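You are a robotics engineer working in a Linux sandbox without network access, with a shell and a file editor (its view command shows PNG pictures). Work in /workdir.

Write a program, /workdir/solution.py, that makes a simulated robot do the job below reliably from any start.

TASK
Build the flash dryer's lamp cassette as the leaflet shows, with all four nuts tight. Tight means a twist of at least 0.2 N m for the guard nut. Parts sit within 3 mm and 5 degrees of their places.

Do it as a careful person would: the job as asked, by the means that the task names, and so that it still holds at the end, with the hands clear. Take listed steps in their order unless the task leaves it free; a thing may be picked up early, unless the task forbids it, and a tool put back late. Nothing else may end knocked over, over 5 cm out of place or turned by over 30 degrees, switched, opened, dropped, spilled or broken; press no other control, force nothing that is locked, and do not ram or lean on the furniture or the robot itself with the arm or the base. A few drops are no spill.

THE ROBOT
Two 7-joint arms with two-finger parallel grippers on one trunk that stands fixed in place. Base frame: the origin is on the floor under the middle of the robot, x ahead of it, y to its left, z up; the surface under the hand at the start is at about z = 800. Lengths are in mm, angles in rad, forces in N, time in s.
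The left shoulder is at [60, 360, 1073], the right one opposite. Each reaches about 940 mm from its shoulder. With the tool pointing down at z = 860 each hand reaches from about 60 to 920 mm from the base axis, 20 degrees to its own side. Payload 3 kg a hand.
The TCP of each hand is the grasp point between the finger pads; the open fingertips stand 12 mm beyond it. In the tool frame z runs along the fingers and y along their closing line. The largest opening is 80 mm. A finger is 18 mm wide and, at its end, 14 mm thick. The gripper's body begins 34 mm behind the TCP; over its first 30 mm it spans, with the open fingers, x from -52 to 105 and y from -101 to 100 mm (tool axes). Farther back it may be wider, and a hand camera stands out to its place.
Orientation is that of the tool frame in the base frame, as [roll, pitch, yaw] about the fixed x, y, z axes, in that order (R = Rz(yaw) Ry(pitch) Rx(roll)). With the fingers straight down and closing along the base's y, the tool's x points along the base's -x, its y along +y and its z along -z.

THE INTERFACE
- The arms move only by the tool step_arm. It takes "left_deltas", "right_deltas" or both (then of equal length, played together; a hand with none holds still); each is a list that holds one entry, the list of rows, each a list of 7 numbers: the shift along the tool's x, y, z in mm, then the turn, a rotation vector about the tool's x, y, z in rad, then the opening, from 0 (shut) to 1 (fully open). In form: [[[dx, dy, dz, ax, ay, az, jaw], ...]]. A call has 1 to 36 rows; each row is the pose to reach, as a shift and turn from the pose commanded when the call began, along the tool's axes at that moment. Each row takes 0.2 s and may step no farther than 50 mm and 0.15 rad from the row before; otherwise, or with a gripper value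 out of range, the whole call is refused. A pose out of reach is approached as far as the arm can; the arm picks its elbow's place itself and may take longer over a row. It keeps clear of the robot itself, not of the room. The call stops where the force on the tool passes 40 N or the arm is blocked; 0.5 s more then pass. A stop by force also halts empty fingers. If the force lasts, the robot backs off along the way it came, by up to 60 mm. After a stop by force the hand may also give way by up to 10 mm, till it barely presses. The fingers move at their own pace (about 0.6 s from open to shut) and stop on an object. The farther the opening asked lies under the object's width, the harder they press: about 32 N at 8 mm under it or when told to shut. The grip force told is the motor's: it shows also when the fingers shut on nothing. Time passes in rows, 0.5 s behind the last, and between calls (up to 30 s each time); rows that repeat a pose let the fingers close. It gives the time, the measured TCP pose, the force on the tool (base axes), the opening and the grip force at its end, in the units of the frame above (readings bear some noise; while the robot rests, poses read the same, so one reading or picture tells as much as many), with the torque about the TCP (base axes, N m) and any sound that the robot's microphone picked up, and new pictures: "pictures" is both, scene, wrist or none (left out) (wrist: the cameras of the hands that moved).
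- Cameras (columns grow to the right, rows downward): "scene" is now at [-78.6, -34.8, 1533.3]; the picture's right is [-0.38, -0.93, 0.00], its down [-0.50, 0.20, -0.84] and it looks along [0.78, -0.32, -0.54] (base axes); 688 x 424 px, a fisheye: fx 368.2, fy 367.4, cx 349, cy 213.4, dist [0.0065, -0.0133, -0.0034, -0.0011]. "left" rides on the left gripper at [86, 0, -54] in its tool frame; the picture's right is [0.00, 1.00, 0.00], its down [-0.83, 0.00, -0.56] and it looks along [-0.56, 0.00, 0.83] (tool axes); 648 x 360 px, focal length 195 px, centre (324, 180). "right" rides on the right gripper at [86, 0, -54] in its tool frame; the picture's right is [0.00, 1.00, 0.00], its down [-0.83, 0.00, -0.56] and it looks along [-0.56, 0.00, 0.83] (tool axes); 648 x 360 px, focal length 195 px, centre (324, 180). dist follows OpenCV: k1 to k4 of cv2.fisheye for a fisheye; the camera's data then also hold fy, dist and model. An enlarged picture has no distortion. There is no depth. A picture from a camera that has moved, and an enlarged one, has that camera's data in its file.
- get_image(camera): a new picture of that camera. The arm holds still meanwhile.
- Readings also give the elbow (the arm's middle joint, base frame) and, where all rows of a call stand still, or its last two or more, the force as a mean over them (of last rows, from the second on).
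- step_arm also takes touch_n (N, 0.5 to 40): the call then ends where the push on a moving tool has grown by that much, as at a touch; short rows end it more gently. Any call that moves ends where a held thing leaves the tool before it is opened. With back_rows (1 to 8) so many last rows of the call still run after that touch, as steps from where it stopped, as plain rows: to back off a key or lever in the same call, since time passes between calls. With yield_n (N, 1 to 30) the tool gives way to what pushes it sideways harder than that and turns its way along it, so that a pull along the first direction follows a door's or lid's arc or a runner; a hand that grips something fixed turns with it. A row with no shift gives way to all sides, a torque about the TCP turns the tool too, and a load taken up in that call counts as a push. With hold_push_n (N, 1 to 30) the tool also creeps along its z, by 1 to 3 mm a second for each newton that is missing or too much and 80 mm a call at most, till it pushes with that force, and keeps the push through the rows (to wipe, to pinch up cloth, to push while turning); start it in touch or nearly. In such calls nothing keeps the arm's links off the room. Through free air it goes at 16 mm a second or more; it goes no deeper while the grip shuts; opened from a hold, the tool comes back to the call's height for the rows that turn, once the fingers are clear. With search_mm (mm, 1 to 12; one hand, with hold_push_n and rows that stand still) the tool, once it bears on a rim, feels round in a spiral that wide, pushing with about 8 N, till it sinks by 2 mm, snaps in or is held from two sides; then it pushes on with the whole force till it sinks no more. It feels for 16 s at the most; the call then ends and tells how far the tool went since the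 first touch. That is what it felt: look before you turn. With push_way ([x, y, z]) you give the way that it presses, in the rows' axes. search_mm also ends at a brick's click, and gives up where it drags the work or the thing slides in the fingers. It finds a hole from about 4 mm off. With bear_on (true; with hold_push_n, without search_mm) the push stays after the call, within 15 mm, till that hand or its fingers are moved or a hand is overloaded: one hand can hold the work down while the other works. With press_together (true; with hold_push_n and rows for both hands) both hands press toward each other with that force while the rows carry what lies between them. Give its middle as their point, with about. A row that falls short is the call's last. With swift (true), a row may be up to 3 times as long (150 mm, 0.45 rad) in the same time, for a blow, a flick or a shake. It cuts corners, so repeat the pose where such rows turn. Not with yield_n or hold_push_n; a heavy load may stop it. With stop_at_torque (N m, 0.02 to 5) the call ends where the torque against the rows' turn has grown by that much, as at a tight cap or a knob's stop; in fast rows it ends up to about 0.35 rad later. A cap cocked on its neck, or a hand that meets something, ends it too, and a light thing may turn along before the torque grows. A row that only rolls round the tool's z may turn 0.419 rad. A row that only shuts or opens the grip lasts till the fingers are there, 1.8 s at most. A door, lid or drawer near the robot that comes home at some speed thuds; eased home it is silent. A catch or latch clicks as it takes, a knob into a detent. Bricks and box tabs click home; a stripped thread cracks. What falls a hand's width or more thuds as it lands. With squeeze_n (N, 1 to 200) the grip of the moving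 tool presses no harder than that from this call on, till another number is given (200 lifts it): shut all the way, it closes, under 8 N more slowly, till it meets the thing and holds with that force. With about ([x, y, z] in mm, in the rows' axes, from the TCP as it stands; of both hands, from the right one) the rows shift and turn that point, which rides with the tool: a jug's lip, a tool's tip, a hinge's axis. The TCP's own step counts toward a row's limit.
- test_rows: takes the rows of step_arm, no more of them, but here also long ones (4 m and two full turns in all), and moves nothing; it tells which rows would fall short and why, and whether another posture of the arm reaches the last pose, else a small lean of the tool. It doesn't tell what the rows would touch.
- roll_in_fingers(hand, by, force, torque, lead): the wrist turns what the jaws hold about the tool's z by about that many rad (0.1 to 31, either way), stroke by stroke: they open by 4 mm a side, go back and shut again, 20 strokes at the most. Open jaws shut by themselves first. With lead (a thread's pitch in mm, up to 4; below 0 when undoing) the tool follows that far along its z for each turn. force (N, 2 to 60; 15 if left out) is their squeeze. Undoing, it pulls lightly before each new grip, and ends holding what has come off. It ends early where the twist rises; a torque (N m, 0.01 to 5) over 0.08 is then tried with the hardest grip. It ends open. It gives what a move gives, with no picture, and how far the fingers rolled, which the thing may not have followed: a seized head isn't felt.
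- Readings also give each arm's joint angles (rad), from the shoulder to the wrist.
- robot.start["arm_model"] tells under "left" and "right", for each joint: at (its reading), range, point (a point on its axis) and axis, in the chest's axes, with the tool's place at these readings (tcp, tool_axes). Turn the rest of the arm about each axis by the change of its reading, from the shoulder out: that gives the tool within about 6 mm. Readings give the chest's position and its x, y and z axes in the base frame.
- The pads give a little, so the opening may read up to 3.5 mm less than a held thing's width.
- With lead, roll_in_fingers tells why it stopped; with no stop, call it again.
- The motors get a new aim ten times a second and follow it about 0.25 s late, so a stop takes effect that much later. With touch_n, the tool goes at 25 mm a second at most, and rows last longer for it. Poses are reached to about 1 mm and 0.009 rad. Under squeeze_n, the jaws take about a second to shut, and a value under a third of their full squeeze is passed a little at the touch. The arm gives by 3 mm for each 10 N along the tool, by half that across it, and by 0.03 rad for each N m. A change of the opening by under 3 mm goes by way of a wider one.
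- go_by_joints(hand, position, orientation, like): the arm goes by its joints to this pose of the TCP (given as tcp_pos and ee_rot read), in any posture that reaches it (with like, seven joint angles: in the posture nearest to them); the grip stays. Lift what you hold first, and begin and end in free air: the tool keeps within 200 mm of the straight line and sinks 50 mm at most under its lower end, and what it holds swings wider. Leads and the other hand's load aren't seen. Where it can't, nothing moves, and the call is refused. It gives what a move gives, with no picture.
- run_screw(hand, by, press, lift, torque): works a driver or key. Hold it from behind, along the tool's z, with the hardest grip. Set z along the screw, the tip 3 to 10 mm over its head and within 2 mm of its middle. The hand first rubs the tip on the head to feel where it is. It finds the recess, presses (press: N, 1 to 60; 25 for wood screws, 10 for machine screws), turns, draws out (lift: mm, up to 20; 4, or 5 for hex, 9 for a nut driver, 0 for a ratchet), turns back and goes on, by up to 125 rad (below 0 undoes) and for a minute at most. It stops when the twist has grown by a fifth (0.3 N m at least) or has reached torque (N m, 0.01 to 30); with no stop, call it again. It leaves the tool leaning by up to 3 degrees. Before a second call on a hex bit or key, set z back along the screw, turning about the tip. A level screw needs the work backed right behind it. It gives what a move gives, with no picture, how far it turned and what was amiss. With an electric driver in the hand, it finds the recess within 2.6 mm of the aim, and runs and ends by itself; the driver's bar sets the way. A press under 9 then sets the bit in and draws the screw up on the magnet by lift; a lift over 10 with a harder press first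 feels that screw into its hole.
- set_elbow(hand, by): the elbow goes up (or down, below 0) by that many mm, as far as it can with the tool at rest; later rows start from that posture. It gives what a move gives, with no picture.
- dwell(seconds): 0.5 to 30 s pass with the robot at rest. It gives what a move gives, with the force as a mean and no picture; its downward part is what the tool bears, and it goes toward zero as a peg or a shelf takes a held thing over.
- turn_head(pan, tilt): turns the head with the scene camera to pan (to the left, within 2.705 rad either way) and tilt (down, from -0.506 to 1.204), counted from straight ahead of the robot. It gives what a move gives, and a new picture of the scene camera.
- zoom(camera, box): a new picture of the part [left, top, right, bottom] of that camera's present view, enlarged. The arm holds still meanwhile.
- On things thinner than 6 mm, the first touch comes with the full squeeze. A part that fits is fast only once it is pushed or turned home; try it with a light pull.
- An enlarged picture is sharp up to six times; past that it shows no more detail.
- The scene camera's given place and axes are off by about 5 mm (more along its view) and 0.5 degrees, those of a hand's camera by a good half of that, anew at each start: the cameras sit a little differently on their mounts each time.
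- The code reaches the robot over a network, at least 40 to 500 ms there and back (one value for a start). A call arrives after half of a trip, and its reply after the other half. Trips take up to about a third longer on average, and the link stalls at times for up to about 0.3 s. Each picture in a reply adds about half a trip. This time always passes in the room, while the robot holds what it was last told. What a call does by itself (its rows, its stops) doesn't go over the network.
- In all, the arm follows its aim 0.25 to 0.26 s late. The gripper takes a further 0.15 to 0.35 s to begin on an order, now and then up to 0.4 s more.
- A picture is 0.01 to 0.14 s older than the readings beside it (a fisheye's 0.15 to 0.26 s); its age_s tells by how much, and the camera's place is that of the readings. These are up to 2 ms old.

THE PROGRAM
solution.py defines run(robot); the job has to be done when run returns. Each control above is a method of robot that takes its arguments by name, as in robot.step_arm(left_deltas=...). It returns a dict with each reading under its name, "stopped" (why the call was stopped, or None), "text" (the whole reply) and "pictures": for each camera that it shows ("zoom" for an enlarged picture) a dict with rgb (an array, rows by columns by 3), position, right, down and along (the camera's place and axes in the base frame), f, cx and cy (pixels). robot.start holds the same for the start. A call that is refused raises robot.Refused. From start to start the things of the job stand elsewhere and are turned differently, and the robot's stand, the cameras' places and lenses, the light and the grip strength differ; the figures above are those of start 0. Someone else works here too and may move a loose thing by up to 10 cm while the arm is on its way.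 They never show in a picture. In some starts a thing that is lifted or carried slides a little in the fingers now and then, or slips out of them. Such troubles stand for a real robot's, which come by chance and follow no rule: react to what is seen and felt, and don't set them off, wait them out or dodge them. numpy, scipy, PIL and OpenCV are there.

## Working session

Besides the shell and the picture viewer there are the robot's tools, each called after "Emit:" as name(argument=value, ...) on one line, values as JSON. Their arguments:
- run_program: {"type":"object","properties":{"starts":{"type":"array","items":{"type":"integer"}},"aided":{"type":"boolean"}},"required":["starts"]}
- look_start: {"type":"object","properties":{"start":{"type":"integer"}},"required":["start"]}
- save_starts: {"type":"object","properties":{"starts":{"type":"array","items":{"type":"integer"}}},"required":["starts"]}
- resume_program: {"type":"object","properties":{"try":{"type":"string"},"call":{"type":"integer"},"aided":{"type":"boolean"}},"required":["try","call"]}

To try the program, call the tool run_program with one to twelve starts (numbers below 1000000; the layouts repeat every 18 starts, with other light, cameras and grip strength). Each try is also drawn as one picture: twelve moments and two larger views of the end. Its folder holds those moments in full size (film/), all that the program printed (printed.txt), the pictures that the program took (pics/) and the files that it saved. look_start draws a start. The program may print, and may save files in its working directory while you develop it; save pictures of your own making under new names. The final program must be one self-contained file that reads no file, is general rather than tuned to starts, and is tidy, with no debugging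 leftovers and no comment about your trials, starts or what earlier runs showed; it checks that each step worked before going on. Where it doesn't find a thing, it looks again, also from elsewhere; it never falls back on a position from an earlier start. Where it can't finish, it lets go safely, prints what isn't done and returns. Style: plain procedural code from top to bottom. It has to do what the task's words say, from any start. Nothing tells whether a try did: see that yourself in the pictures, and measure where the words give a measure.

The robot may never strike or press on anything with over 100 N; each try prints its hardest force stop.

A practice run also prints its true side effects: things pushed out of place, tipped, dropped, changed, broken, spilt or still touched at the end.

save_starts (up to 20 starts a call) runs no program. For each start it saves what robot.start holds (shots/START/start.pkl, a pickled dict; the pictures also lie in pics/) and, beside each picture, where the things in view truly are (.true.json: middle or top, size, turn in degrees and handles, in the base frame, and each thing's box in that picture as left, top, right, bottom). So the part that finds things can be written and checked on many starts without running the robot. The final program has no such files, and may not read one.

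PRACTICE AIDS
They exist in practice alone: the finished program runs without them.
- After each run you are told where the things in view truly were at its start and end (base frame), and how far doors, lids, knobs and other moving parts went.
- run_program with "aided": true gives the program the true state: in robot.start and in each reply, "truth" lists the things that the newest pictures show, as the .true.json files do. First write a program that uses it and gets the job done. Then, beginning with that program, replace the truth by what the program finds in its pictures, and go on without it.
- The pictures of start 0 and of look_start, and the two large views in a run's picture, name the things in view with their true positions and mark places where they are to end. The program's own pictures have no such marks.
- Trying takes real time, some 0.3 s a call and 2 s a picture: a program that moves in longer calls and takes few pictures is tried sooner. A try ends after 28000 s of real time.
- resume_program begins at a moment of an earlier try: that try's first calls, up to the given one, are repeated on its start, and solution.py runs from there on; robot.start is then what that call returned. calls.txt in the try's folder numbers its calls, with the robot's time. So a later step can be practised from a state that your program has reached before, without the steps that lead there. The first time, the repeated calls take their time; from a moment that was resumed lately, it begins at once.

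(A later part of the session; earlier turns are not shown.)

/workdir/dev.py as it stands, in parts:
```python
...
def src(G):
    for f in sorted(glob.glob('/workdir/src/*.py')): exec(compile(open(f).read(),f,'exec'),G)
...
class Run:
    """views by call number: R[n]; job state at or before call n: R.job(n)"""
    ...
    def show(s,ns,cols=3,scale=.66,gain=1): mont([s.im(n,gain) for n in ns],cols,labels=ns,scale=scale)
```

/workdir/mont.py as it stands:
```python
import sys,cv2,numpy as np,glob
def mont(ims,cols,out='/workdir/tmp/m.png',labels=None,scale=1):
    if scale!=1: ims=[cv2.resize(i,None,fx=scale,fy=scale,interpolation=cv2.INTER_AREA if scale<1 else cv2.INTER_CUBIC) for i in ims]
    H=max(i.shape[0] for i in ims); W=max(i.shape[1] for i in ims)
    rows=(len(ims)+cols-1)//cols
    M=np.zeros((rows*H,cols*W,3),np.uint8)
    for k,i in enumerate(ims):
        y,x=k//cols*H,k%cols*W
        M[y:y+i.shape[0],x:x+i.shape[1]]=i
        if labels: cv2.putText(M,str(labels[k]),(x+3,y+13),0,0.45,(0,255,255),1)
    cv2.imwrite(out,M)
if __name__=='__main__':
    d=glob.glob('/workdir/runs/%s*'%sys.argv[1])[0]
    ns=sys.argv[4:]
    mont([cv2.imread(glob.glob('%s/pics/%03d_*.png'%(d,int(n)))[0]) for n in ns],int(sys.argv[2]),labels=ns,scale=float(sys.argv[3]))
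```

View /workdir/runs/017_start0/film.png

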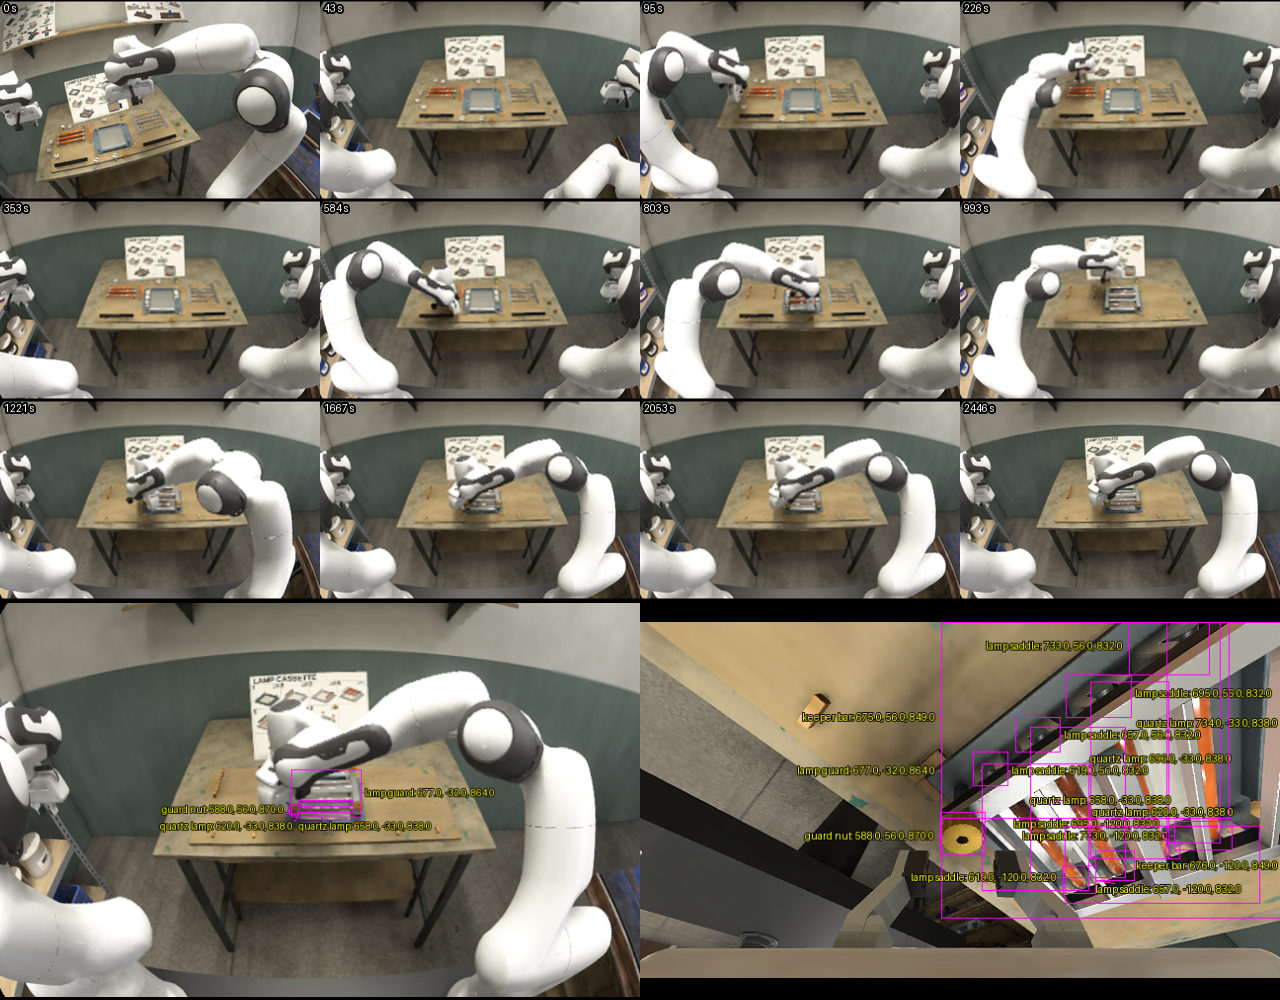

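```bash
cd /workdir && sed -n 786,850p runs/017_start0/log.txt | cut -c1-170; for s in 3 6 12 10; do echo == $s; grep STATE runs/017_start$s/log.txt | tail -3; tail -2 runs/017_start$s/log.txt | cut -c1-150; cat runs/017_start$s/printed.txt | tail -3; ls -l --time-style=full-iso runs/017_start$s/log.txt; done; grep STATE runs/017_start0/log.txt | head -24
```

```text
572 1203 STATE 0 open; real 2616 cpu 150
572 1203 TIGHTEN right <585.1 57.1 882.3 y50.0 t180.0> 5.06
572 1203   travel right <585.5 60.8 910.9 y-99.9 t144.1> -> <585.1 57.1 915.7 y50.0 t180.0> at (925 925 925 925) (586 586 585 585)
574 1211   bench (0.44 -0.28 0.00) 5.36 (0.74 364)
577 1219   stroke False 5.06 <585.4 56.7 881.6 y120.0 t179.7> (-0.07 -0.03 0.02) (-0.70 -0.20 0.20) 15.00
582 1232   stroke False 5.06 <585.5 57.0 881.4 y119.4 t179.8> (0.02 0.00 0.04) (0.70 -0.20 0.90) 19.40
587 1244   stroke False 5.06 <585.3 56.8 878.9 y119.3 t179.9> (0.02 0.04 0.01) (-0.40 0.80 0.00) 13.80
592 1256   stroke False 5.07 <585.4 57.1 879.2 y119.2 t179.8> (0.07 0.04 -0.01) (-1.10 -0.20 1.00) 19.00
597 1267   stroke False 5.07 <585.7 57.2 878.3 y119.0 t179.7> (0.02 -0.13 -0.01) (-3.40 -3.70 0.10) 13.80
602 1280   stroke False 5.07 <585.6 56.1 877.1 y119.4 t179.8> (-0.06 0.02 -0.05) (1.20 1.50 0.80) 18.90
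607 1292   stroke False 5.07 <585.1 58.2 876.7 y119.1 t179.7> (0.02 0.02 -0.06) (-1.50 2.60 0.10) 13.20
612 1302     ! step_arm stopped in row 3 (right hand): the torque grew by the amount asked; the commanded pose is now the measured one
612 1302   stroke True 0.71 <586.7 57.1 877.2 y8.7 t179.8> (-0.13 0.03 0.10) (-0.70 0.30 0.30) 13.40
617 1313     ! step_arm stopped in row 8 (right hand): the torque grew by the amount asked; the commanded pose is now the measured one
617 1313   stroke True 0.20 <585.9 57.0 876.4 y37.9 t179.7> (-0.02 0.03 0.15) (-0.10 -1.60 0.90) 31.80
622 1321     ! step_arm stopped in row 8 (right hand): the torque grew by the amount asked; the commanded pose is now the measured one
622 1321   stroke True 0.16 <585.8 56.8 876.4 y40.7 t179.9> (0.08 -0.08 -0.23) (0.20 0.00 0.20) 32.00
627 1329     ! step_arm stopped in row 7 (right hand): the torque grew by the amount asked; the commanded pose is now the measured one
627 1329   stroke True 0.17 <585.4 56.7 876.5 y40.2 t179.9> (0.19 0.09 -0.19) (-0.50 0.70 0.70) 31.80
632 1337     ! step_arm stopped in row 8 (right hand): the torque grew by the amount asked; the commanded pose is now the measured one
632 1337   stroke True 0.17 <585.8 57.0 876.4 y40.0 t180.0> (0.19 0.10 -0.11) (1.70 0.90 -0.50) 31.90
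637 1345     ! step_arm stopped in row 8 (right hand): the torque grew by the amount asked; the commanded pose is now the measured one
637 1345   stroke True 0.17 <586.1 57.3 876.6 y40.1 t179.9> (0.01 0.09 -0.30) (-0.50 -1.10 0.60) 31.90
642 1354     ! step_arm stopped in row 8 (right hand): the torque grew by the amount asked; the commanded pose is now the measured one
642 1354   stroke True 0.17 <585.7 56.9 876.6 y39.7 t179.8> (-0.17 0.04 -0.09) (-0.30 -0.20 1.10) 32.00
647 1362     ! step_arm stopped in row 8 (right hand): the torque grew by the amount asked; the commanded pose is now the measured one
647 1362   stroke True 0.19 <585.2 56.7 876.5 y39.3 t179.8> (0.13 -0.01 -0.24) (-0.40 0.00 0.50) 32.40
650 1366 STATE 0 open; real 2823 cpu 151
650 1366 TIGHTEN right <585.5 56.9 876.4 y50.0 t180.0> 5.06
650 1366   travel right <584.9 57.0 904.0 y50.5 t179.7> -> <585.5 56.9 909.8 y50.0 t180.0> at (910 910 910 910) (585 585 586 586)
652 1369   bench (0.81 0.53 0.00) 4.98 (0.66 325)
655 1375     ! step_arm stopped in row 3 (right hand): the torque grew by the amount asked; the commanded pose is now the measured one
655 1375   stroke True 0.31 <587.5 58.2 876.7 y31.9 t179.7> (-0.05 -0.04 0.24) (0.50 1.10 0.30) 18.30
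660 1383     ! step_arm stopped in row 8 (right hand): the torque grew by the amount asked; the commanded pose is now the measured one
660 1383   stroke True 0.18 <586.0 57.1 876.1 y39.1 t179.9> (-0.06 -0.08 -0.23) (-1.30 0.00 0.30) 32.00
665 1392     ! step_arm stopped in row 8 (right hand): the torque grew by the amount asked; the commanded pose is now the measured one
665 1392   stroke True 0.18 <586.4 57.2 876.9 y39.2 t179.9> (0.13 0.07 -0.17) (0.00 -0.10 2.00) 32.60
670 1400     ! step_arm stopped in row 8 (right hand): the torque grew by the amount asked; the commanded pose is now the measured one
670 1400   stroke True 0.19 <586.6 57.3 877.3 y38.9 t179.8> (0.00 -0.04 -0.10) (0.00 1.00 0.00) 31.80
675 1408     ! step_arm stopped in row 8 (right hand): the torque grew by the amount asked; the commanded pose is now the measured one
675 1408   stroke True 0.19 <587.0 57.6 876.3 y39.1 t179.9> (-0.13 -0.16 -0.01) (-1.30 0.30 -0.10) 32.10
680 1417     ! step_arm stopped in row 9 (right hand): the torque grew by the amount asked; the commanded pose is now the measured one
680 1417   stroke True 0.19 <586.0 56.9 876.0 y39.0 t180.0> (-0.01 0.11 -0.23) (-2.10 -1.60 1.90) 32.00
685 1425     ! step_arm stopped in row 9 (right hand): the torque grew by the amount asked; the commanded pose is now the measured one
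685 1425   stroke True 0.20 <586.4 57.1 876.4 y38.3 t180.0> (0.02 0.00 -0.25) (-0.90 1.30 0.10) 31.80
690 1433     ! step_arm stopped in row 9 (right hand): the torque grew by the amount asked; the commanded pose is now the measured one
690 1433   stroke True 0.20 <586.5 57.4 875.9 y38.4 t180.0> (-0.04 -0.14 -0.15) (-0.80 -0.50 1.10) 31.80
695 1442     ! step_arm stopped in row 9 (right hand): the torque grew by the amount asked; the commanded pose is now the measured one
695 1442   stroke True 0.21 <586.2 57.1 876.1 y37.9 t180.0> (0.01 0.09 -0.10) (-1.80 1.10 0.50) 31.90
700 1451     ! step_arm stopped in row 9 (right hand): the torque grew by the amount asked; the commanded pose is now the measured one
700 1451   stroke True 0.21 <587.0 57.8 876.2 y37.9 t180.0> (-0.15 -0.04 -0.17) (1.10 0.00 -0.80) 32.50
705 1459     ! step_arm stopped in row 9 (right hand): the torque grew by the amount asked; the commanded pose is now the measured one
705 1459   stroke True 0.21 <586.5 57.3 875.2 y37.8 t179.9> (0.17 0.04 -0.10) (0.40 0.40 -0.30) 31.90
710 1468     ! step_arm stopped in row 9 (right hand): the torque grew by the amount asked; the commanded pose is now the measured one
710 1468   stroke True 0.22 <585.7 56.9 875.7 y37.7 t179.9> (-0.15 0.00 -0.07) (-1.90 0.40 0.40) 32.30
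715 1476     ! step_arm stopped in row 9 (right hand): the torque grew by the amount asked; the commanded pose is now the measured one
715 1476   stroke True 0.21 <586.2 56.8 875.9 y38.0 t179.9> (-0.11 -0.07 -0.24) (0.20 0.90 -0.30) 32.00
720 1484     ! step_arm stopped in row 9 (right hand): the torque grew by the amount asked; the commanded pose is now the measured one
720 1484   stroke True 0.21 <586.8 57.4 876.2 y37.8 t179.9> (-0.11 -0.10 -0.14) (-0.50 -2.10 1.20) 31.70
725 1492     ! step_arm stopped in row 9 (right hand): the torque grew by the amount asked; the commanded pose is now the measured one
725 1492   stroke True 0.21 <586.9 57.5 875.2 y37.9 t179.9> (0.13 -0.06 -0.17) (2.30 0.80 -0.80) 31.70
728 1497 STATE 0 open; real 2999 cpu 152
728 1497 TIGHTEN right <586.4 57.4 876.2 y50.0 t180.0> 5.06
728 1497   travel right <587.1 57.2 903.2 y50.4 t179.9> -> <586.4 57.4 909.6 y50.0 t180.0> at (910 910 910 910) (587 587 586 586)
730 1499   bench (0.32 -0.32 0.00) 4.77 (0.59 348)
== 3
32 87 STATE 19 open; real 150 cpu 5
39 87 STATE 19 open; real 188 cpu 17
55 139     ! step_arm touch 3 
55 139   short (0.55 -0.45 8.71) (-0.90 0.40 0.10)
-rw-r--r-- 1 agent agent 4895 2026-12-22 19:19:05.622177824 +0000 runs/017_start3/log.txt
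== 6
32 80 STATE 19 open; real 142 cpu 5
39 80 STATE 19 open; real 182 cpu 19
56 133   short (-0.61 0.87 -0.16) (3.90 -4.80 7.90)
56 133   short (-0.61 0.87 -0.16) (3.90 -4.80 7.90)
-rw-r--r-- 1 agent agent 5096 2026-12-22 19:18:52.062177176 +0000 runs/017_start6/log.txt
== 12
32 85 STATE 19 open; real 128 cpu 5
32 85 leaflet (1.00 223) <237.7 -24.8 -16.9 y5.1 t29.1>
32 85 STATE 19 open; real 128 cpu 5
-rw-r--r-- 1 agent agent 1855 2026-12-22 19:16:43.436598423 +0000 runs/017_start12/log.txt
== 10
32 85 STATE 19 open; real 137 cpu 5
39 85 STATE 19 open; real 162 cpu 15
39 85 PLAN left saddle <652.4 132.5 823.9 y-7.7 t0.8> <652.3 132.5 830.9 y82.4 t179.2> 34.00 True 0.53
39 85   travel left <380.2 640.1 1080.3 y179.8 t179.7> -> <652.3 132.5 930.9 y82.4 t179.2> at (1080 1080 931 931) (380 380 652 652)
-rw-r--r-- 1 agent agent 3409 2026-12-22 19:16:54.470171554 +0000 runs/017_start10/log.txt
32 86 STATE 19 open; real 133 cpu 5
39 86 STATE 19 open; real 844 cpu 97
60 144 STATE 18 open; real 975 cpu 99
79 176 STATE 17 open; real 1035 cpu 101
100 218 STATE 16 open; real 1110 cpu 102
121 262 STATE 15 open; real 1194 cpu 104
142 305 STATE 14 open; real 1270 cpu 106
164 346 STATE 13 open; real 1325 cpu 107
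223 547 STATE 12 open; real 1786 cpu 111
240 587 STATE 12 open; real 1840 cpu 113
255 620 STATE 12 open; real 1889 cpu 119
274 653 STATE 11 open; real 1942 cpu 121
283 662 STATE 11 open; real 1958 cpu 122
302 705 STATE 10 open; real 2003 cpu 125
321 740 STATE 9 open; real 2047 cpu 128
340 774 STATE 8 open; real 2086 cpu 130
359 812 STATE 7 open; real 2130 cpu 132
368 821 STATE 7 open; real 2150 cpu 134
387 863 STATE 6 open; real 2194 cpu 135
406 900 STATE 5 open; real 2233 cpu 136
415 910 STATE 5 open; real 2249 cpu 137
436 954 STATE 4 open; real 2291 cpu 139
445 962 STATE 4 open; real 2307 cpu 140
468 1010 STATE 3 open; real 2362 cpu 142
```

```bash
cd /workdir && cat src/c_fit.py
```

```text
# ---------------------------------------------------------------- fitting models to pictures

def project(view, points):
    """Pixel positions (array indices) of points of the base frame."""
    local = (np.asarray(points, float) - view["pose"][:3, 3]) @ view["pose"][:3, :3]
    return view["centre"] + view["f"] * local[..., :2] / np.maximum(local[..., 2:], 1.0)


def pixels_per_mm(view, point):
    return view["f"] / max((point - view["pose"][:3, 3]) @ view["pose"][:3, 2], 1.0)


def own_edges(shape, eye):
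    """The edge points that a model shows to the eye, one to a spot, with their directions (model's frame)."""
    flanks = []
    for start, end, radius in shape["rods"]:
        axis = unit(end - start)
        off = eye - start - axis * ((eye - start) @ axis)
        lean = min(radius / max(np.linalg.norm(off), 1e-6), 1.0)
        for side in (-1, 1):
            out = radius * (lean * unit(off) + side * np.sqrt(1 - lean ** 2) * np.cross(axis, unit(off)))
            flanks.append((start + out, end + out))
    points, ways = along_lines(flanks, shape["step"])
    points, ways = np.vstack([shape["points"], points]), np.vstack([shape["ways"], ways])
    shown = np.flatnonzero(np.isinf(first_hit(shape, points + unit(eye - points), eye - points)))
    sight = pose_of_axes(eye, (0.5, 0.8, 0.3), eye)[:3, :2] * np.linalg.norm(eye)
    spots = np.floor(unit(points[shown] - eye) @ sight / shape["step"]) @ (1, 1e4)
    shown = np.sort(shown[np.unique(spots, return_index=True)[1]])
    return points[shown], ways[shown]


def hidden(points, eye, things):
    """Which points lie behind one of the things (pairs of model and pose)."""
    behind = np.zeros(len(points), bool)
    for shape, T in things:
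        local = carry(inverse(T), points)
        way = carry(inverse(T), eye) - local
        near = np.linalg.norm(np.cross(local, unit(way)), axis=1) < shape["radius"]
        if near.any():
            behind[near] |= np.isfinite(first_hit(shape, local[near], way[near]))
    return behind


def in_picture(view, pixels):
    height, width = view["rgb"].shape[:2]
    return (pixels > 3).all(-1) & (pixels < (width - 4, height - 4)).all(-1)


def shown_edges(view, shape, T, others=()):
    """The model's edge points that lie in the picture, behind neither the hand nor other things."""
    eye = view["pose"][:3, 3]
    points, ways = own_edges(shape, carry(inverse(T), eye))
    placed = carry(T, points)
    shown = in_picture(view, project(view, placed))
    shown[shown] = ~hidden(placed[shown], eye, [*view["fingers"], *others])
    return points[shown], ways[shown]


def edge_pixels(view, T, points, ways):
    """Where edge points fall in the picture, and the direction across the edge there."""
    pixels = project(view, carry(T, points))
    along = unit(project(view, carry(T, points + 0.1 * ways)) - pixels)
    return pixels, along[:, ::-1] * (-1, 1)


def gradients(view, blur, linear=False):
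    """Slopes along columns and rows of the picture's log colours, or of its light itself."""
    if (blur, linear) not in view["slopes"]:
        smooth = cv2.GaussianBlur(view["rgb"].astype(np.float32) ** (2 if linear else 1), (0, 0), blur)
        smooth = smooth if linear else np.log(smooth + 25)
        view["slopes"][blur, linear] = [cv2.Scharr(smooth, cv2.CV_32F, *d, scale=1 / 32) for d in ((1, 0), (0, 1))]
    return view["slopes"][blur, linear]


def sample(image, pixels):
    pixels = pixels.astype(np.float32)
    return cv2.remap(image, pixels[..., 0], pixels[..., 1], cv2.INTER_LINEAR)


def edge_strength(view, pixels, across, linear):
    """How strong an edge of the given direction is at pixels (edge points x trials x 2)."""
    gx, gy = (sample(g, pixels) for g in gradients(view, 1.0, linear))
    nx, ny = across.astype(np.float32).T[:, :, None, None]
    with_it, against = gx * nx + gy * ny, gy * nx - gx * ny
    size = np.sqrt(np.einsum("ijk,ijk->ij", with_it, with_it))
    return np.maximum(size - 1.5 * np.sqrt(np.einsum("ijk,ijk->ij", against, against)), 0)


def match_edges(view, shape, T, reach, others, exact):
    """Pair the model's edge points with the picture's edges within reach (mm) of them.

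    Log colours tell which edge it is. The light itself tells its exact place, since lenses blur that evenly.
    """
    points, ways = shown_edges(view, shape, T, others)
    if len(points) == 0:
        return dict(points=points, found=np.zeros((0, 2)), across=np.zeros((0, 2)), weight=np.zeros(0), reach=1)
    pixels, across = edge_pixels(view, T, points, ways)
    reach = max(2.0, reach * pixels_per_mm(view, carry(T, points.mean(0))))
    steps, each = np.arange(-int(reach) - 3, int(reach) + 4), np.arange(len(points))
    trials = pixels[:, None] + steps[:, None] * across[:, None]
    strength, light = (edge_strength(view, trials, across, linear) for linear in (False, exact))
    middle = strength[:, 3:-3]
    merit = (middle >= strength[:, 2:-4]) * (middle > strength[:, 4:-2]) * middle / (middle + 0.04)
    best = (merit * np.exp(-(steps[3:-3] / reach) ** 2)).argmax(1)
    top = best + 3
    for _ in range(2):
        top = top + np.argmax([light[each, top + k] for k in (-1, 0, 1)], axis=0) - 1
    left, middle, right = (light[each, top + k] for k in (-1, 0, 1))
    offset = steps[top] + np.clip(0.5 * (right - left) / np.maximum(2 * middle - left - right, 1e-6), -0.5, 0.5)
    return dict(points=points, found=pixels + offset[:, None] * across, across=across, weight=merit[each, best],
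                reach=reach)


def misses(view, T, match):
    return ((project(view, carry(T, match["points"])) - match["found"]) * match["across"]).sum(1)


def adjust(scene_at, leeway, reaches, others=()):
    """Find the numbers x for which the (view, model, pose) triples of scene_at(x) fit best.

    leeway tells how far each number is expected to lie from zero.
    """
    leeway = np.array(leeway, float)
    x = np.zeros(len(leeway))
    for reach in reaches:
        matches = [match_edges(view, shape, T, reach, others, True) for view, shape, T in scene_at(x)]
        weight = np.concatenate([m["weight"] for m in matches])
        scale = np.concatenate([np.full(len(m["weight"]), 0.3 * m["reach"]) for m in matches])

        def all_misses(x):
            return np.concatenate([misses(view, T, m) for (view, _, T), m in zip(scene_at(x), matches)])

        start = all_misses(x)
        slope = np.column_stack([(all_misses(x + 0.01 * d) - start) / 0.01 for d in np.diag(leeway)])
        step = np.zeros(len(x))
        for _ in range(6):
            trust = weight / (scale ** 2 + (start + slope @ step) ** 2) / 4
            step = -np.linalg.solve(slope.T * trust @ slope + np.eye(len(x)), slope.T * trust @ start + x / leeway)
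        x = x + step * leeway
    return x


def agreement(views, shape, T, others=(), within=0.5):
    """The share of the model's visible edges that the pictures show, and their number."""
    hits = []
    for view in views:
        match = match_edges(view, shape, T, 2 * within, others, False)
        hits.append((abs(misses(view, T, match)) < match["reach"] / 2) * np.minimum(match["weight"] / 0.3, 1))
    hits = np.concatenate(hits)
    return hits.sum() / max(len(hits), 1), len(hits)


def refine(views, shape, T, leeway, reaches, others=(), frame=None):
    """The pose near T that fits the pictures; leeway is for shifts and turns along a frame's or the base's axes."""
    frame = pose(T[:3, 3]) if frame is None else frame
    inside = inverse(frame) @ T

    def moved(x):
        return frame @ pose(x[:3], x[3:]) @ inside

    return moved(adjust(lambda x: [(view, shape, moved(x)) for view in views], leeway, reaches, others))


def edge_maps(view, spread):
    """For each of 12 directions, how clear an edge lies within spread pixels."""
    if ("maps", spread) not in view["slopes"]:
        gx, gy = gradients(view, 1.0 if spread < 4 else 2.0)
        xx, xy, yy = (gx * gx).sum(2), (gx * gy).sum(2), (gy * gy).sum(2)
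        turns = [(float(np.cos(a)), float(np.sin(a))) for a in np.arange(12) * np.pi / 12]
        sizes = [np.sqrt(abs(c * c * xx + 2 * c * s * xy + s * s * yy)) for c, s in turns]
        maps = [np.maximum(sizes[k] - 1.5 * sizes[k - 6], 0) for k in range(12)]
        maps = [cv2.dilate(m / (m + 0.02), disc(spread // 2)) for m in maps]
        view["slopes"]["maps", spread] = np.array([cv2.GaussianBlur(m, (0, 0), 0.3 + spread / 4) for m in maps])
    return view["slopes"]["maps", spread]


def search(views, shape, poses, shifts, slack, others=()):
    """Each pose at its best shift, the best fit first. Edges may lie about slack mm off."""
    results = []
    maps = [edge_maps(view, int(slack * pixels_per_mm(view, poses[0][:3, 3]))) for view in views]
    for T in poses:
        score = np.zeros(len(shifts))
        for view, clear in zip(views, maps):
            points, ways = shown_edges(view, shape, T, others)
            across = edge_pixels(view, T, points[::2], ways[::2])[1]
            direction = np.round(np.arctan2(across[:, 1], across[:, 0]) * 12 / np.pi).astype(int) % 12
            pixels = project(view, carry(T, points[::2]) + shifts[:, None]) + 0.5
            pixels = np.clip(pixels, 0, (clear.shape[2] - 1, clear.shape[1] - 1)).astype(int)
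            score += (clear[direction, pixels[..., 1], pixels[..., 0]] - 0.3).sum(1)
        results.append((score.max(), shifted(T, shifts[score.argmax()])))
    return [T for _, T in sorted(results, key=lambda result: -result[0])]


def lattice(*axes):
    """All sums of whole multiples of steps; each axis is a step and the largest multiple."""
    counts = itertools.product(*[range(-count, count + 1) for _, count in axes])
    return np.array(list(counts)) @ np.array([step for step, _ in axes], float)
```

```bash
cd /workdir && awk '$1>=164 && $1<=240' runs/017_start0/log.txt | grep -v "travel\|there?\|bench" | cut -c1-190 | head -120
```

```text
164 346   refit saddle <694.0 -118.3 831.6 y90.0 t0.0> -> <693.7 -118.3 831.3 y89.7 t0.8> 49.04
164 346 STATE 13 open; real 1325 cpu 107
164 346 PLAN right saddle <850.1 -8.2 823.9 y153.9 t1.4> <848.7 -10.9 830.2 y-115.5 t154.4> 34.00 True 3.84
168 362   refit saddle <850.1 -8.2 823.9 y153.9 t1.4> -> <851.3 -8.3 823.5 y154.2 t1.5> 54.23
168 362   rests <851.3 -8.2 823.6 y154.1 t0.0> True False 51.50
170 366   refit saddle <851.3 -8.2 823.6 y154.1 t0.0> -> <851.0 -8.8 824.4 y154.0 t0.9> 101
170 366   rests <851.5 -8.0 823.6 y154.1 t0.0> True False 99.71
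170 366  replan (<849.3 -12.5 832.2 y-115.9 t150.0> <0.0 0.0 10.0 y90.0 t150.0> 34.00 True 4.46)
172 370   at part (-0.57 0.86 -0.45) (0.30 0.20 0.00)
174 374   holding 19.80 32.00 (-0.40 -0.40 -0.60)
174 374  put True <656.0 -118.4 831.6 y90.0 t0.0> 2.23
177 379   grip <0.0 0.0 9.2 y90.0 t150.0> -> <0.3 -0.2 8.1 y90.1 t151.6> <-1.0 -0.1 4.5 y89.9 t163.9> 28.82 30.37
180 383   grip <0.3 -0.2 8.1 y90.1 t151.6> -> <0.3 -0.2 7.9 y90.1 t152.7> <-7.4 -0.1 2.0 y90.0 t168.9> 25.50 6.85
182 387     ! step_arm touch 3 
182 387   short (0.35 -0.24 1.86) (-0.20 -0.40 -0.50)
183 405     ! step_arm the right tool went since the first touch: [-0.1, -0.7, -0.3]
183 405   short (0.18 -0.74 1.52) (-4.40 -1.50 7.90)
183 405   short (0.18 -0.74 1.52) (-4.40 -1.50 7.90)
184 407     ! step_arm touch 1 
184 407   short (0.28 -0.68 1.67) (-2.50 0.20 -0.20)
185 424     ! step_arm the right tool went since the first touch: [0.1, 0.0, -0.2]
185 424   short (0.39 -0.62 1.42) (-3.30 -6.50 7.70)
185 424   short (0.39 -0.62 1.42) (-3.30 -6.50 7.70)
186 426     ! step_arm touch 1 
186 426   short (0.53 -0.49 1.49) (-4.00 -5.10 4.00)
187 443     ! step_arm the right tool went since the first touch: [-0.7, -0.7, -0.2]
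187 443   short (-0.05 -1.13 1.20) (0.30 0.80 7.50)
187 443   short (-0.05 -1.13 1.20) (0.30 0.80 7.50)
187 443   short (-0.05 -1.13 1.20) (0.30 0.80 7.50)
188 445   pull (0.10 -0.30 7.30) (3.00 -0.50 -1.20)
188 445  put True <656.0 -117.8 831.6 y90.0 t0.0> 1.84
191 447   grip <0.3 -0.2 7.9 y90.1 t152.7> -> <0.6 -0.2 8.0 y90.1 t149.8> <0.5 -0.2 7.8 y90.1 t150.1> 28.01 31.00
194 451   grip <0.6 -0.2 8.0 y90.1 t149.8> -> <-0.6 -0.1 8.1 y90.2 t152.4> <-7.6 0.6 2.0 y90.1 t162.4> 29.13 3.75
196 456     ! step_arm touch 3 
196 456   short (0.62 -0.21 1.76) (2.30 0.20 1.90)
197 462     ! step_arm the right tool went since the first touch: [1.1, 0.8, 0.2] stopped in row 2 (right hand): it sank and bears again, or is held from two sides; the commanded pose is now
197 462   short (1.58 0.80 1.84) (-2.30 -0.60 1.20)
197 462   short (1.58 0.80 1.84) (-2.30 -0.60 1.20)
198 463     ! step_arm touch 2 
198 463   short (1.12 0.50 1.76) (-0.20 0.60 0.80)
199 468     ! step_arm the right tool went since the first touch: [-1.7, -0.6, -0.2] stopped in row 2 (right hand): it sank and bears again, or is held from two sides; the commanded pose is 
199 468   short (-0.27 -0.25 1.53) (1.10 1.30 0.20)
199 468   short (-0.27 -0.25 1.53) (1.10 1.30 0.20)
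200 470     ! step_arm touch 1 
200 470   short (-0.10 0.00 1.61) (0.30 -0.10 0.10)
201 481     ! step_arm the right tool went since the first touch: [1.2, -0.2, 0.1] stopped in row 2 (right hand): it sank and bears again, or is held from two sides; the commanded pose is no
201 481   short (1.56 0.03 1.35) (-1.20 0.10 0.60)
201 481   short (1.56 0.03 1.35) (-1.20 0.10 0.60)
201 481   short (1.56 0.03 1.35) (-1.20 0.10 0.60)
202 483   pull (0.00 -0.20 12.00) (-1.00 1.00 -0.30)
202 483  put True <656.3 -118.5 831.6 y90.1 t0.0> 1.89
205 485   grip <-0.6 -0.1 8.1 y90.2 t152.4> -> <1.1 -0.2 7.5 y90.1 t149.8> <0.1 -0.1 6.8 y90.1 t160.5> 34.39 57.73
205 485  put True <656.6 -118.2 831.6 y90.1 t0.0> 0.95
208 489   grip <0.1 -0.1 6.8 y90.1 t160.5> -> <-0.1 -0.1 6.6 y90.0 t160.9> <-0.4 -0.1 6.8 y90.0 t160.7> 57.72 50.92
211 493   grip <-0.1 -0.1 6.6 y90.0 t160.9> -> <0.7 -0.4 5.8 y90.0 t156.8> <1.4 -0.5 5.6 y90.0 t160.0> 24.92 25.52
213 497     ! step_arm touch 3 
213 497   short (-0.40 -0.28 4.24) (0.50 -1.70 0.80)
214 515     ! step_arm the right tool went since the first touch: [-0.5, -0.1, -0.3]
214 515   short (-1.18 -0.31 3.57) (3.10 -6.60 9.10)
214 515   short (-1.18 -0.31 3.57) (3.10 -6.60 9.10)
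215 516     ! step_arm touch 2 
215 516   short (-1.10 -0.37 3.57) (-0.30 -0.10 -0.40)
216 521     ! step_arm the right tool went since the first touch: [-1.2, -0.7, -0.1] stopped in row 2 (right hand): it sank and bears again, or is held from two sides; the commanded pose is 
216 521   short (-1.89 -0.91 3.60) (0.90 0.90 0.30)
216 521   short (-1.89 -0.91 3.60) (0.90 0.90 0.30)
217 523     ! step_arm touch 2 
217 523   short (-1.67 -1.04 3.67) (-0.40 0.60 0.60)
218 540     ! step_arm the right tool went since the first touch: [0.4, -0.1, -0.2]
218 540   short (-1.30 -1.23 3.39) (-3.70 3.90 8.00)
218 540   short (-1.30 -1.23 3.39) (-3.70 3.90 8.00)
218 540   short (-1.30 -1.23 3.39) (-3.70 3.90 8.00)
219 542     ! step_arm touch 3 
220 543     ! step_arm touch 2 
220 543   pull (-0.10 0.00 0.50) (0.20 3.80 1.00)
223 547   refit saddle <656.9 -118.1 831.6 y90.1 t0.0> -> <656.2 -118.8 832.4 y90.7 t0.8> 36.29
223 547 STATE 12 open; real 1786 cpu 111
223 547 PLAN left saddle <884.9 295.8 812.1 y93.3 t88.6> <883.5 295.5 818.9 y-176.9 t168.6> 34.00 False 12.67
227 562   refit saddle <884.9 295.8 812.1 y93.3 t88.6> -> <887.9 296.1 810.1 y92.3 t88.2> 46.50
227 562   rests <886.5 296.0 811.6 y92.3 t90.0> True False 36.11
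229 566   refit saddle <886.5 296.0 811.6 y92.3 t90.0> -> <887.1 296.1 811.0 y92.2 t89.1> 91.50
229 566   rests <886.5 296.1 811.6 y92.3 t90.0> True False 82.86
229 566  replan (<885.3 296.0 818.5 y-177.7 t170.0> <-0.0 0.0 7.0 y90.0 t80.0> 34.00 False 12.42)
231 572   at part (0.31 -0.02 -0.51) (0.00 0.70 0.80)
233 575   holding 19.70 32.30 (0.20 -0.30 0.00)
233 575  put False <605.7 145.0 824.6 y30.0 t95.0> 11.84
236 579   grip <0.3 0.0 6.4 y90.0 t80.0> -> <-0.4 -0.2 7.0 y90.0 t80.6> <-0.5 -0.2 7.1 y90.0 t80.6> 61.55 61.63
237 584     ! step_arm touch 9 
237 584   aside (2.20 0.13 -0.46)
240 587   refit saddle <604.5 146.8 823.6 y30.0 t90.0> -> <605.8 146.6 823.4 y30.1 t87.8> 34.74
240 587   rests <605.7 146.9 823.6 y30.3 t90.0> True False 30.20
240 587 STATE 12 open; real 1840 cpu 113
240 587 PLAN left saddle <605.7 146.9 823.6 y30.3 t90.0> <605.8 146.8 831.7 y120.3 t150.0> 34.00 False 10.90
```

```bash
cd /workdir && cat > t20.py <<'E'
from dev import *
src(globals());G=globals()
R=Run(G,'017_start0');R.show([170,177,180,191,205,208,211,223,176],3,.66)
E
python3 t20.py; for s in 0 2 4 16; do echo == $s; grep " grip " runs/017_start$s/log.txt | awk '{print $1, $(NF-1), $NF}' | tr '\n' ';'; echo; grep "short" runs/017_start$s/log.txt | awk '{print $1,$6}' | uniq | tr -d ')' | tr '\n' ';'; done
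```

```text
== 0
50 87.00 87.00;53 82.00 82.00;71 86.00 86.00;74 74.00 75.00;90 84.67 85.20;93 83.52 83.52;111 74.90 74.90;114 60.73 33.88;132 57.01 57.01;135 70.50 70.50;154 14.21 81.48;157 79.50 79.50;177 28.82 30.37;180 25.50 6.85;191 28.01 31.00;194 29.13 3.75;205 34.39 57.73;208 57.72 50.92;211 24.92 25.52;236 61.55 61.63;251 45.00 46.43;266 72.00 74.75;269 59.07 34.48;294 57.60 60.63;297 57.63 58.91;313 57.08 57.08;316 49.34 53.41;332 59.11 54.12;335 60.08 60.13;351 44.00 44.13;354 41.50 46.00;379 71.41 71.41;382 68.17 67.71;398 66.74 73.77;401 67.91 75.15;426 95.07 80.50;429 99.47 101;457 41.84 44.15;460 41.31 41.44;499 41.27 47.41;502 45.02 50.89;539 47.50 51.50;542 41.02 42.45;561 34.79 36.74;564 34.00 34.00;
55 8.41;56 -0.09;57 0.01;76 0.21;95 8.13;96 0.51;97 0.33;116 8.14;117 -0.08;118 0.04;137 7.98;138 0.51;139 0.39;159 9.43;160 0.32;161 0.32;182 1.86;183 1.52;184 1.67;185 1.42;186 1.49;187 1.20;196 1.76;197 1.84;198 1.76;199 1.53;200 1.61;201 1.35;213 4.24;214 3.57;215 3.57;216 3.60;217 3.67;218 3.39;271 0.35;299 -0.40;318 0.01;337 -0.02;356 -0.39;384 -0.20;403 0.03;431 15.53;432 0.83;433 0.83;== 2
50 74.80 73.70;53 81.50 44.50;69 78.82 78.82;72 86.46 86.99;90 80.00 80.00;93 83.00 83.00;112 78.29 78.83;115 62.50 63.80;133 38.91 56.83;136 57.00 34.55;156 74.00 74.05;173 80.06 80.06;176 71.34 70.42;196 40.77 39.73;199 54.23 60.70;216 78.44 78.01;219 81.11 81.11;250 62.80 62.78;265 84.00 84.50;268 69.45 70.27;295 60.14 62.89;298 63.16 67.81;314 67.56 61.55;317 63.00 64.33;333 65.76 66.26;336 63.73 64.85;352 62.92 66.22;355 60.05 61.78;380 81.22 81.94;383 84.89 84.89;401 81.00 80.00;404 78.72 78.00;439 101 95.55;442 101 90.76;467 38.85 40.86;470 36.50 22.17;491 47.28 45.97;494 45.15 45.00;513 47.89 49.09;516 43.58 47.00;552 30.21 24.35;567 46.98 48.36;570 51.16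 49.80;
55 0.80;74 9.68;75 0.60;76 0.60;95 9.37;96 0.67;97 0.68;117 0.57;138 9.64;139 0.88;140 0.88;178 9.85;179 0.85;180 0.85;221 0.78;270 9.56;271 1.08;272 1.07;300 0.97;319 0.43;338 0.17;357 0.38;385 0.33;406 0.50;444 0.34;527 hand;529 hand;530 hand;== 4
49 79.27 79.27;52 79.78 79.78;70 81.74 82.79;73 75.87 75.87;89 84.60 83.60;92 85.00 86.00;110 74.22 73.40;113 66.87 67.44;129 81.00 81.00;132 82.58 82.58;148 81.50 82.50;151 76.81 76.31;169 80.66 82.25;186 73.00 74.32;189 84.33 84.33;209 5.47 56.50;226 80.25 80.20;229 47.98 49.43;254 64.00 64.00;257 65.93 65.93;274 69.51 70.06;277 66.38 66.38;327 61.15 61.12;330 57.03 54.36;
54 7.74;55 0.35;56 0.35;75 0.30;94 8.13;95 0.62;96 0.43;115 0.64;134 0.27;153 0.04;191 8.80;192 0.31;193 0.40;231 0.35;259 -0.39;279 -0.50;332 0.21;== 16
50 85.00 85.00;53 79.00 79.00;69 82.21 81.21;72 70.50 43.74;88 74.48 74.48;91 79.78 79.78;107 74.97 75.53;110 64.62 64.62;126 71.19 70.17;143 81.61 82.11;146 78.32 78.32;164 75.54 74.10;167 78.70 78.70;186 51.50 50.00;201 82.46 82.46;204 86.00 86.00;220 58.23 62.82;235 87.00 87.00;250 73.60 74.21;253 66.52 66.52;278 57.52 58.44;281 62.00 61.50;297 58.44 59.23;300 57.37 62.33;316 58.85 55.91;319 54.77 52.10;351 7.50 10.00;366 40.18 67.16;369 65.36 50.09;394 81.50 82.50;397 77.50 79.05;415 80.47 80.56;418 83.24 81.69;443 -1.92 98.81;446 103 103;471 40.00 41.00;474 43.37 43.37;493 43.56 43.56;496 37.26 37.16;517 32.32 32.11;520 32.59 37.46;540 38.00 38.00;543 35.44 38.93;
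55 0.36;74 0.54;93 0.50;112 0.51;148 8.37;149 0.27;150 0.27;169 0.39;206 0.97;255 0.57;283 0.08;302 0.04;321 -0.20;371 -0.83;399 -0.05;420 -0.47;448 -2.62;
```

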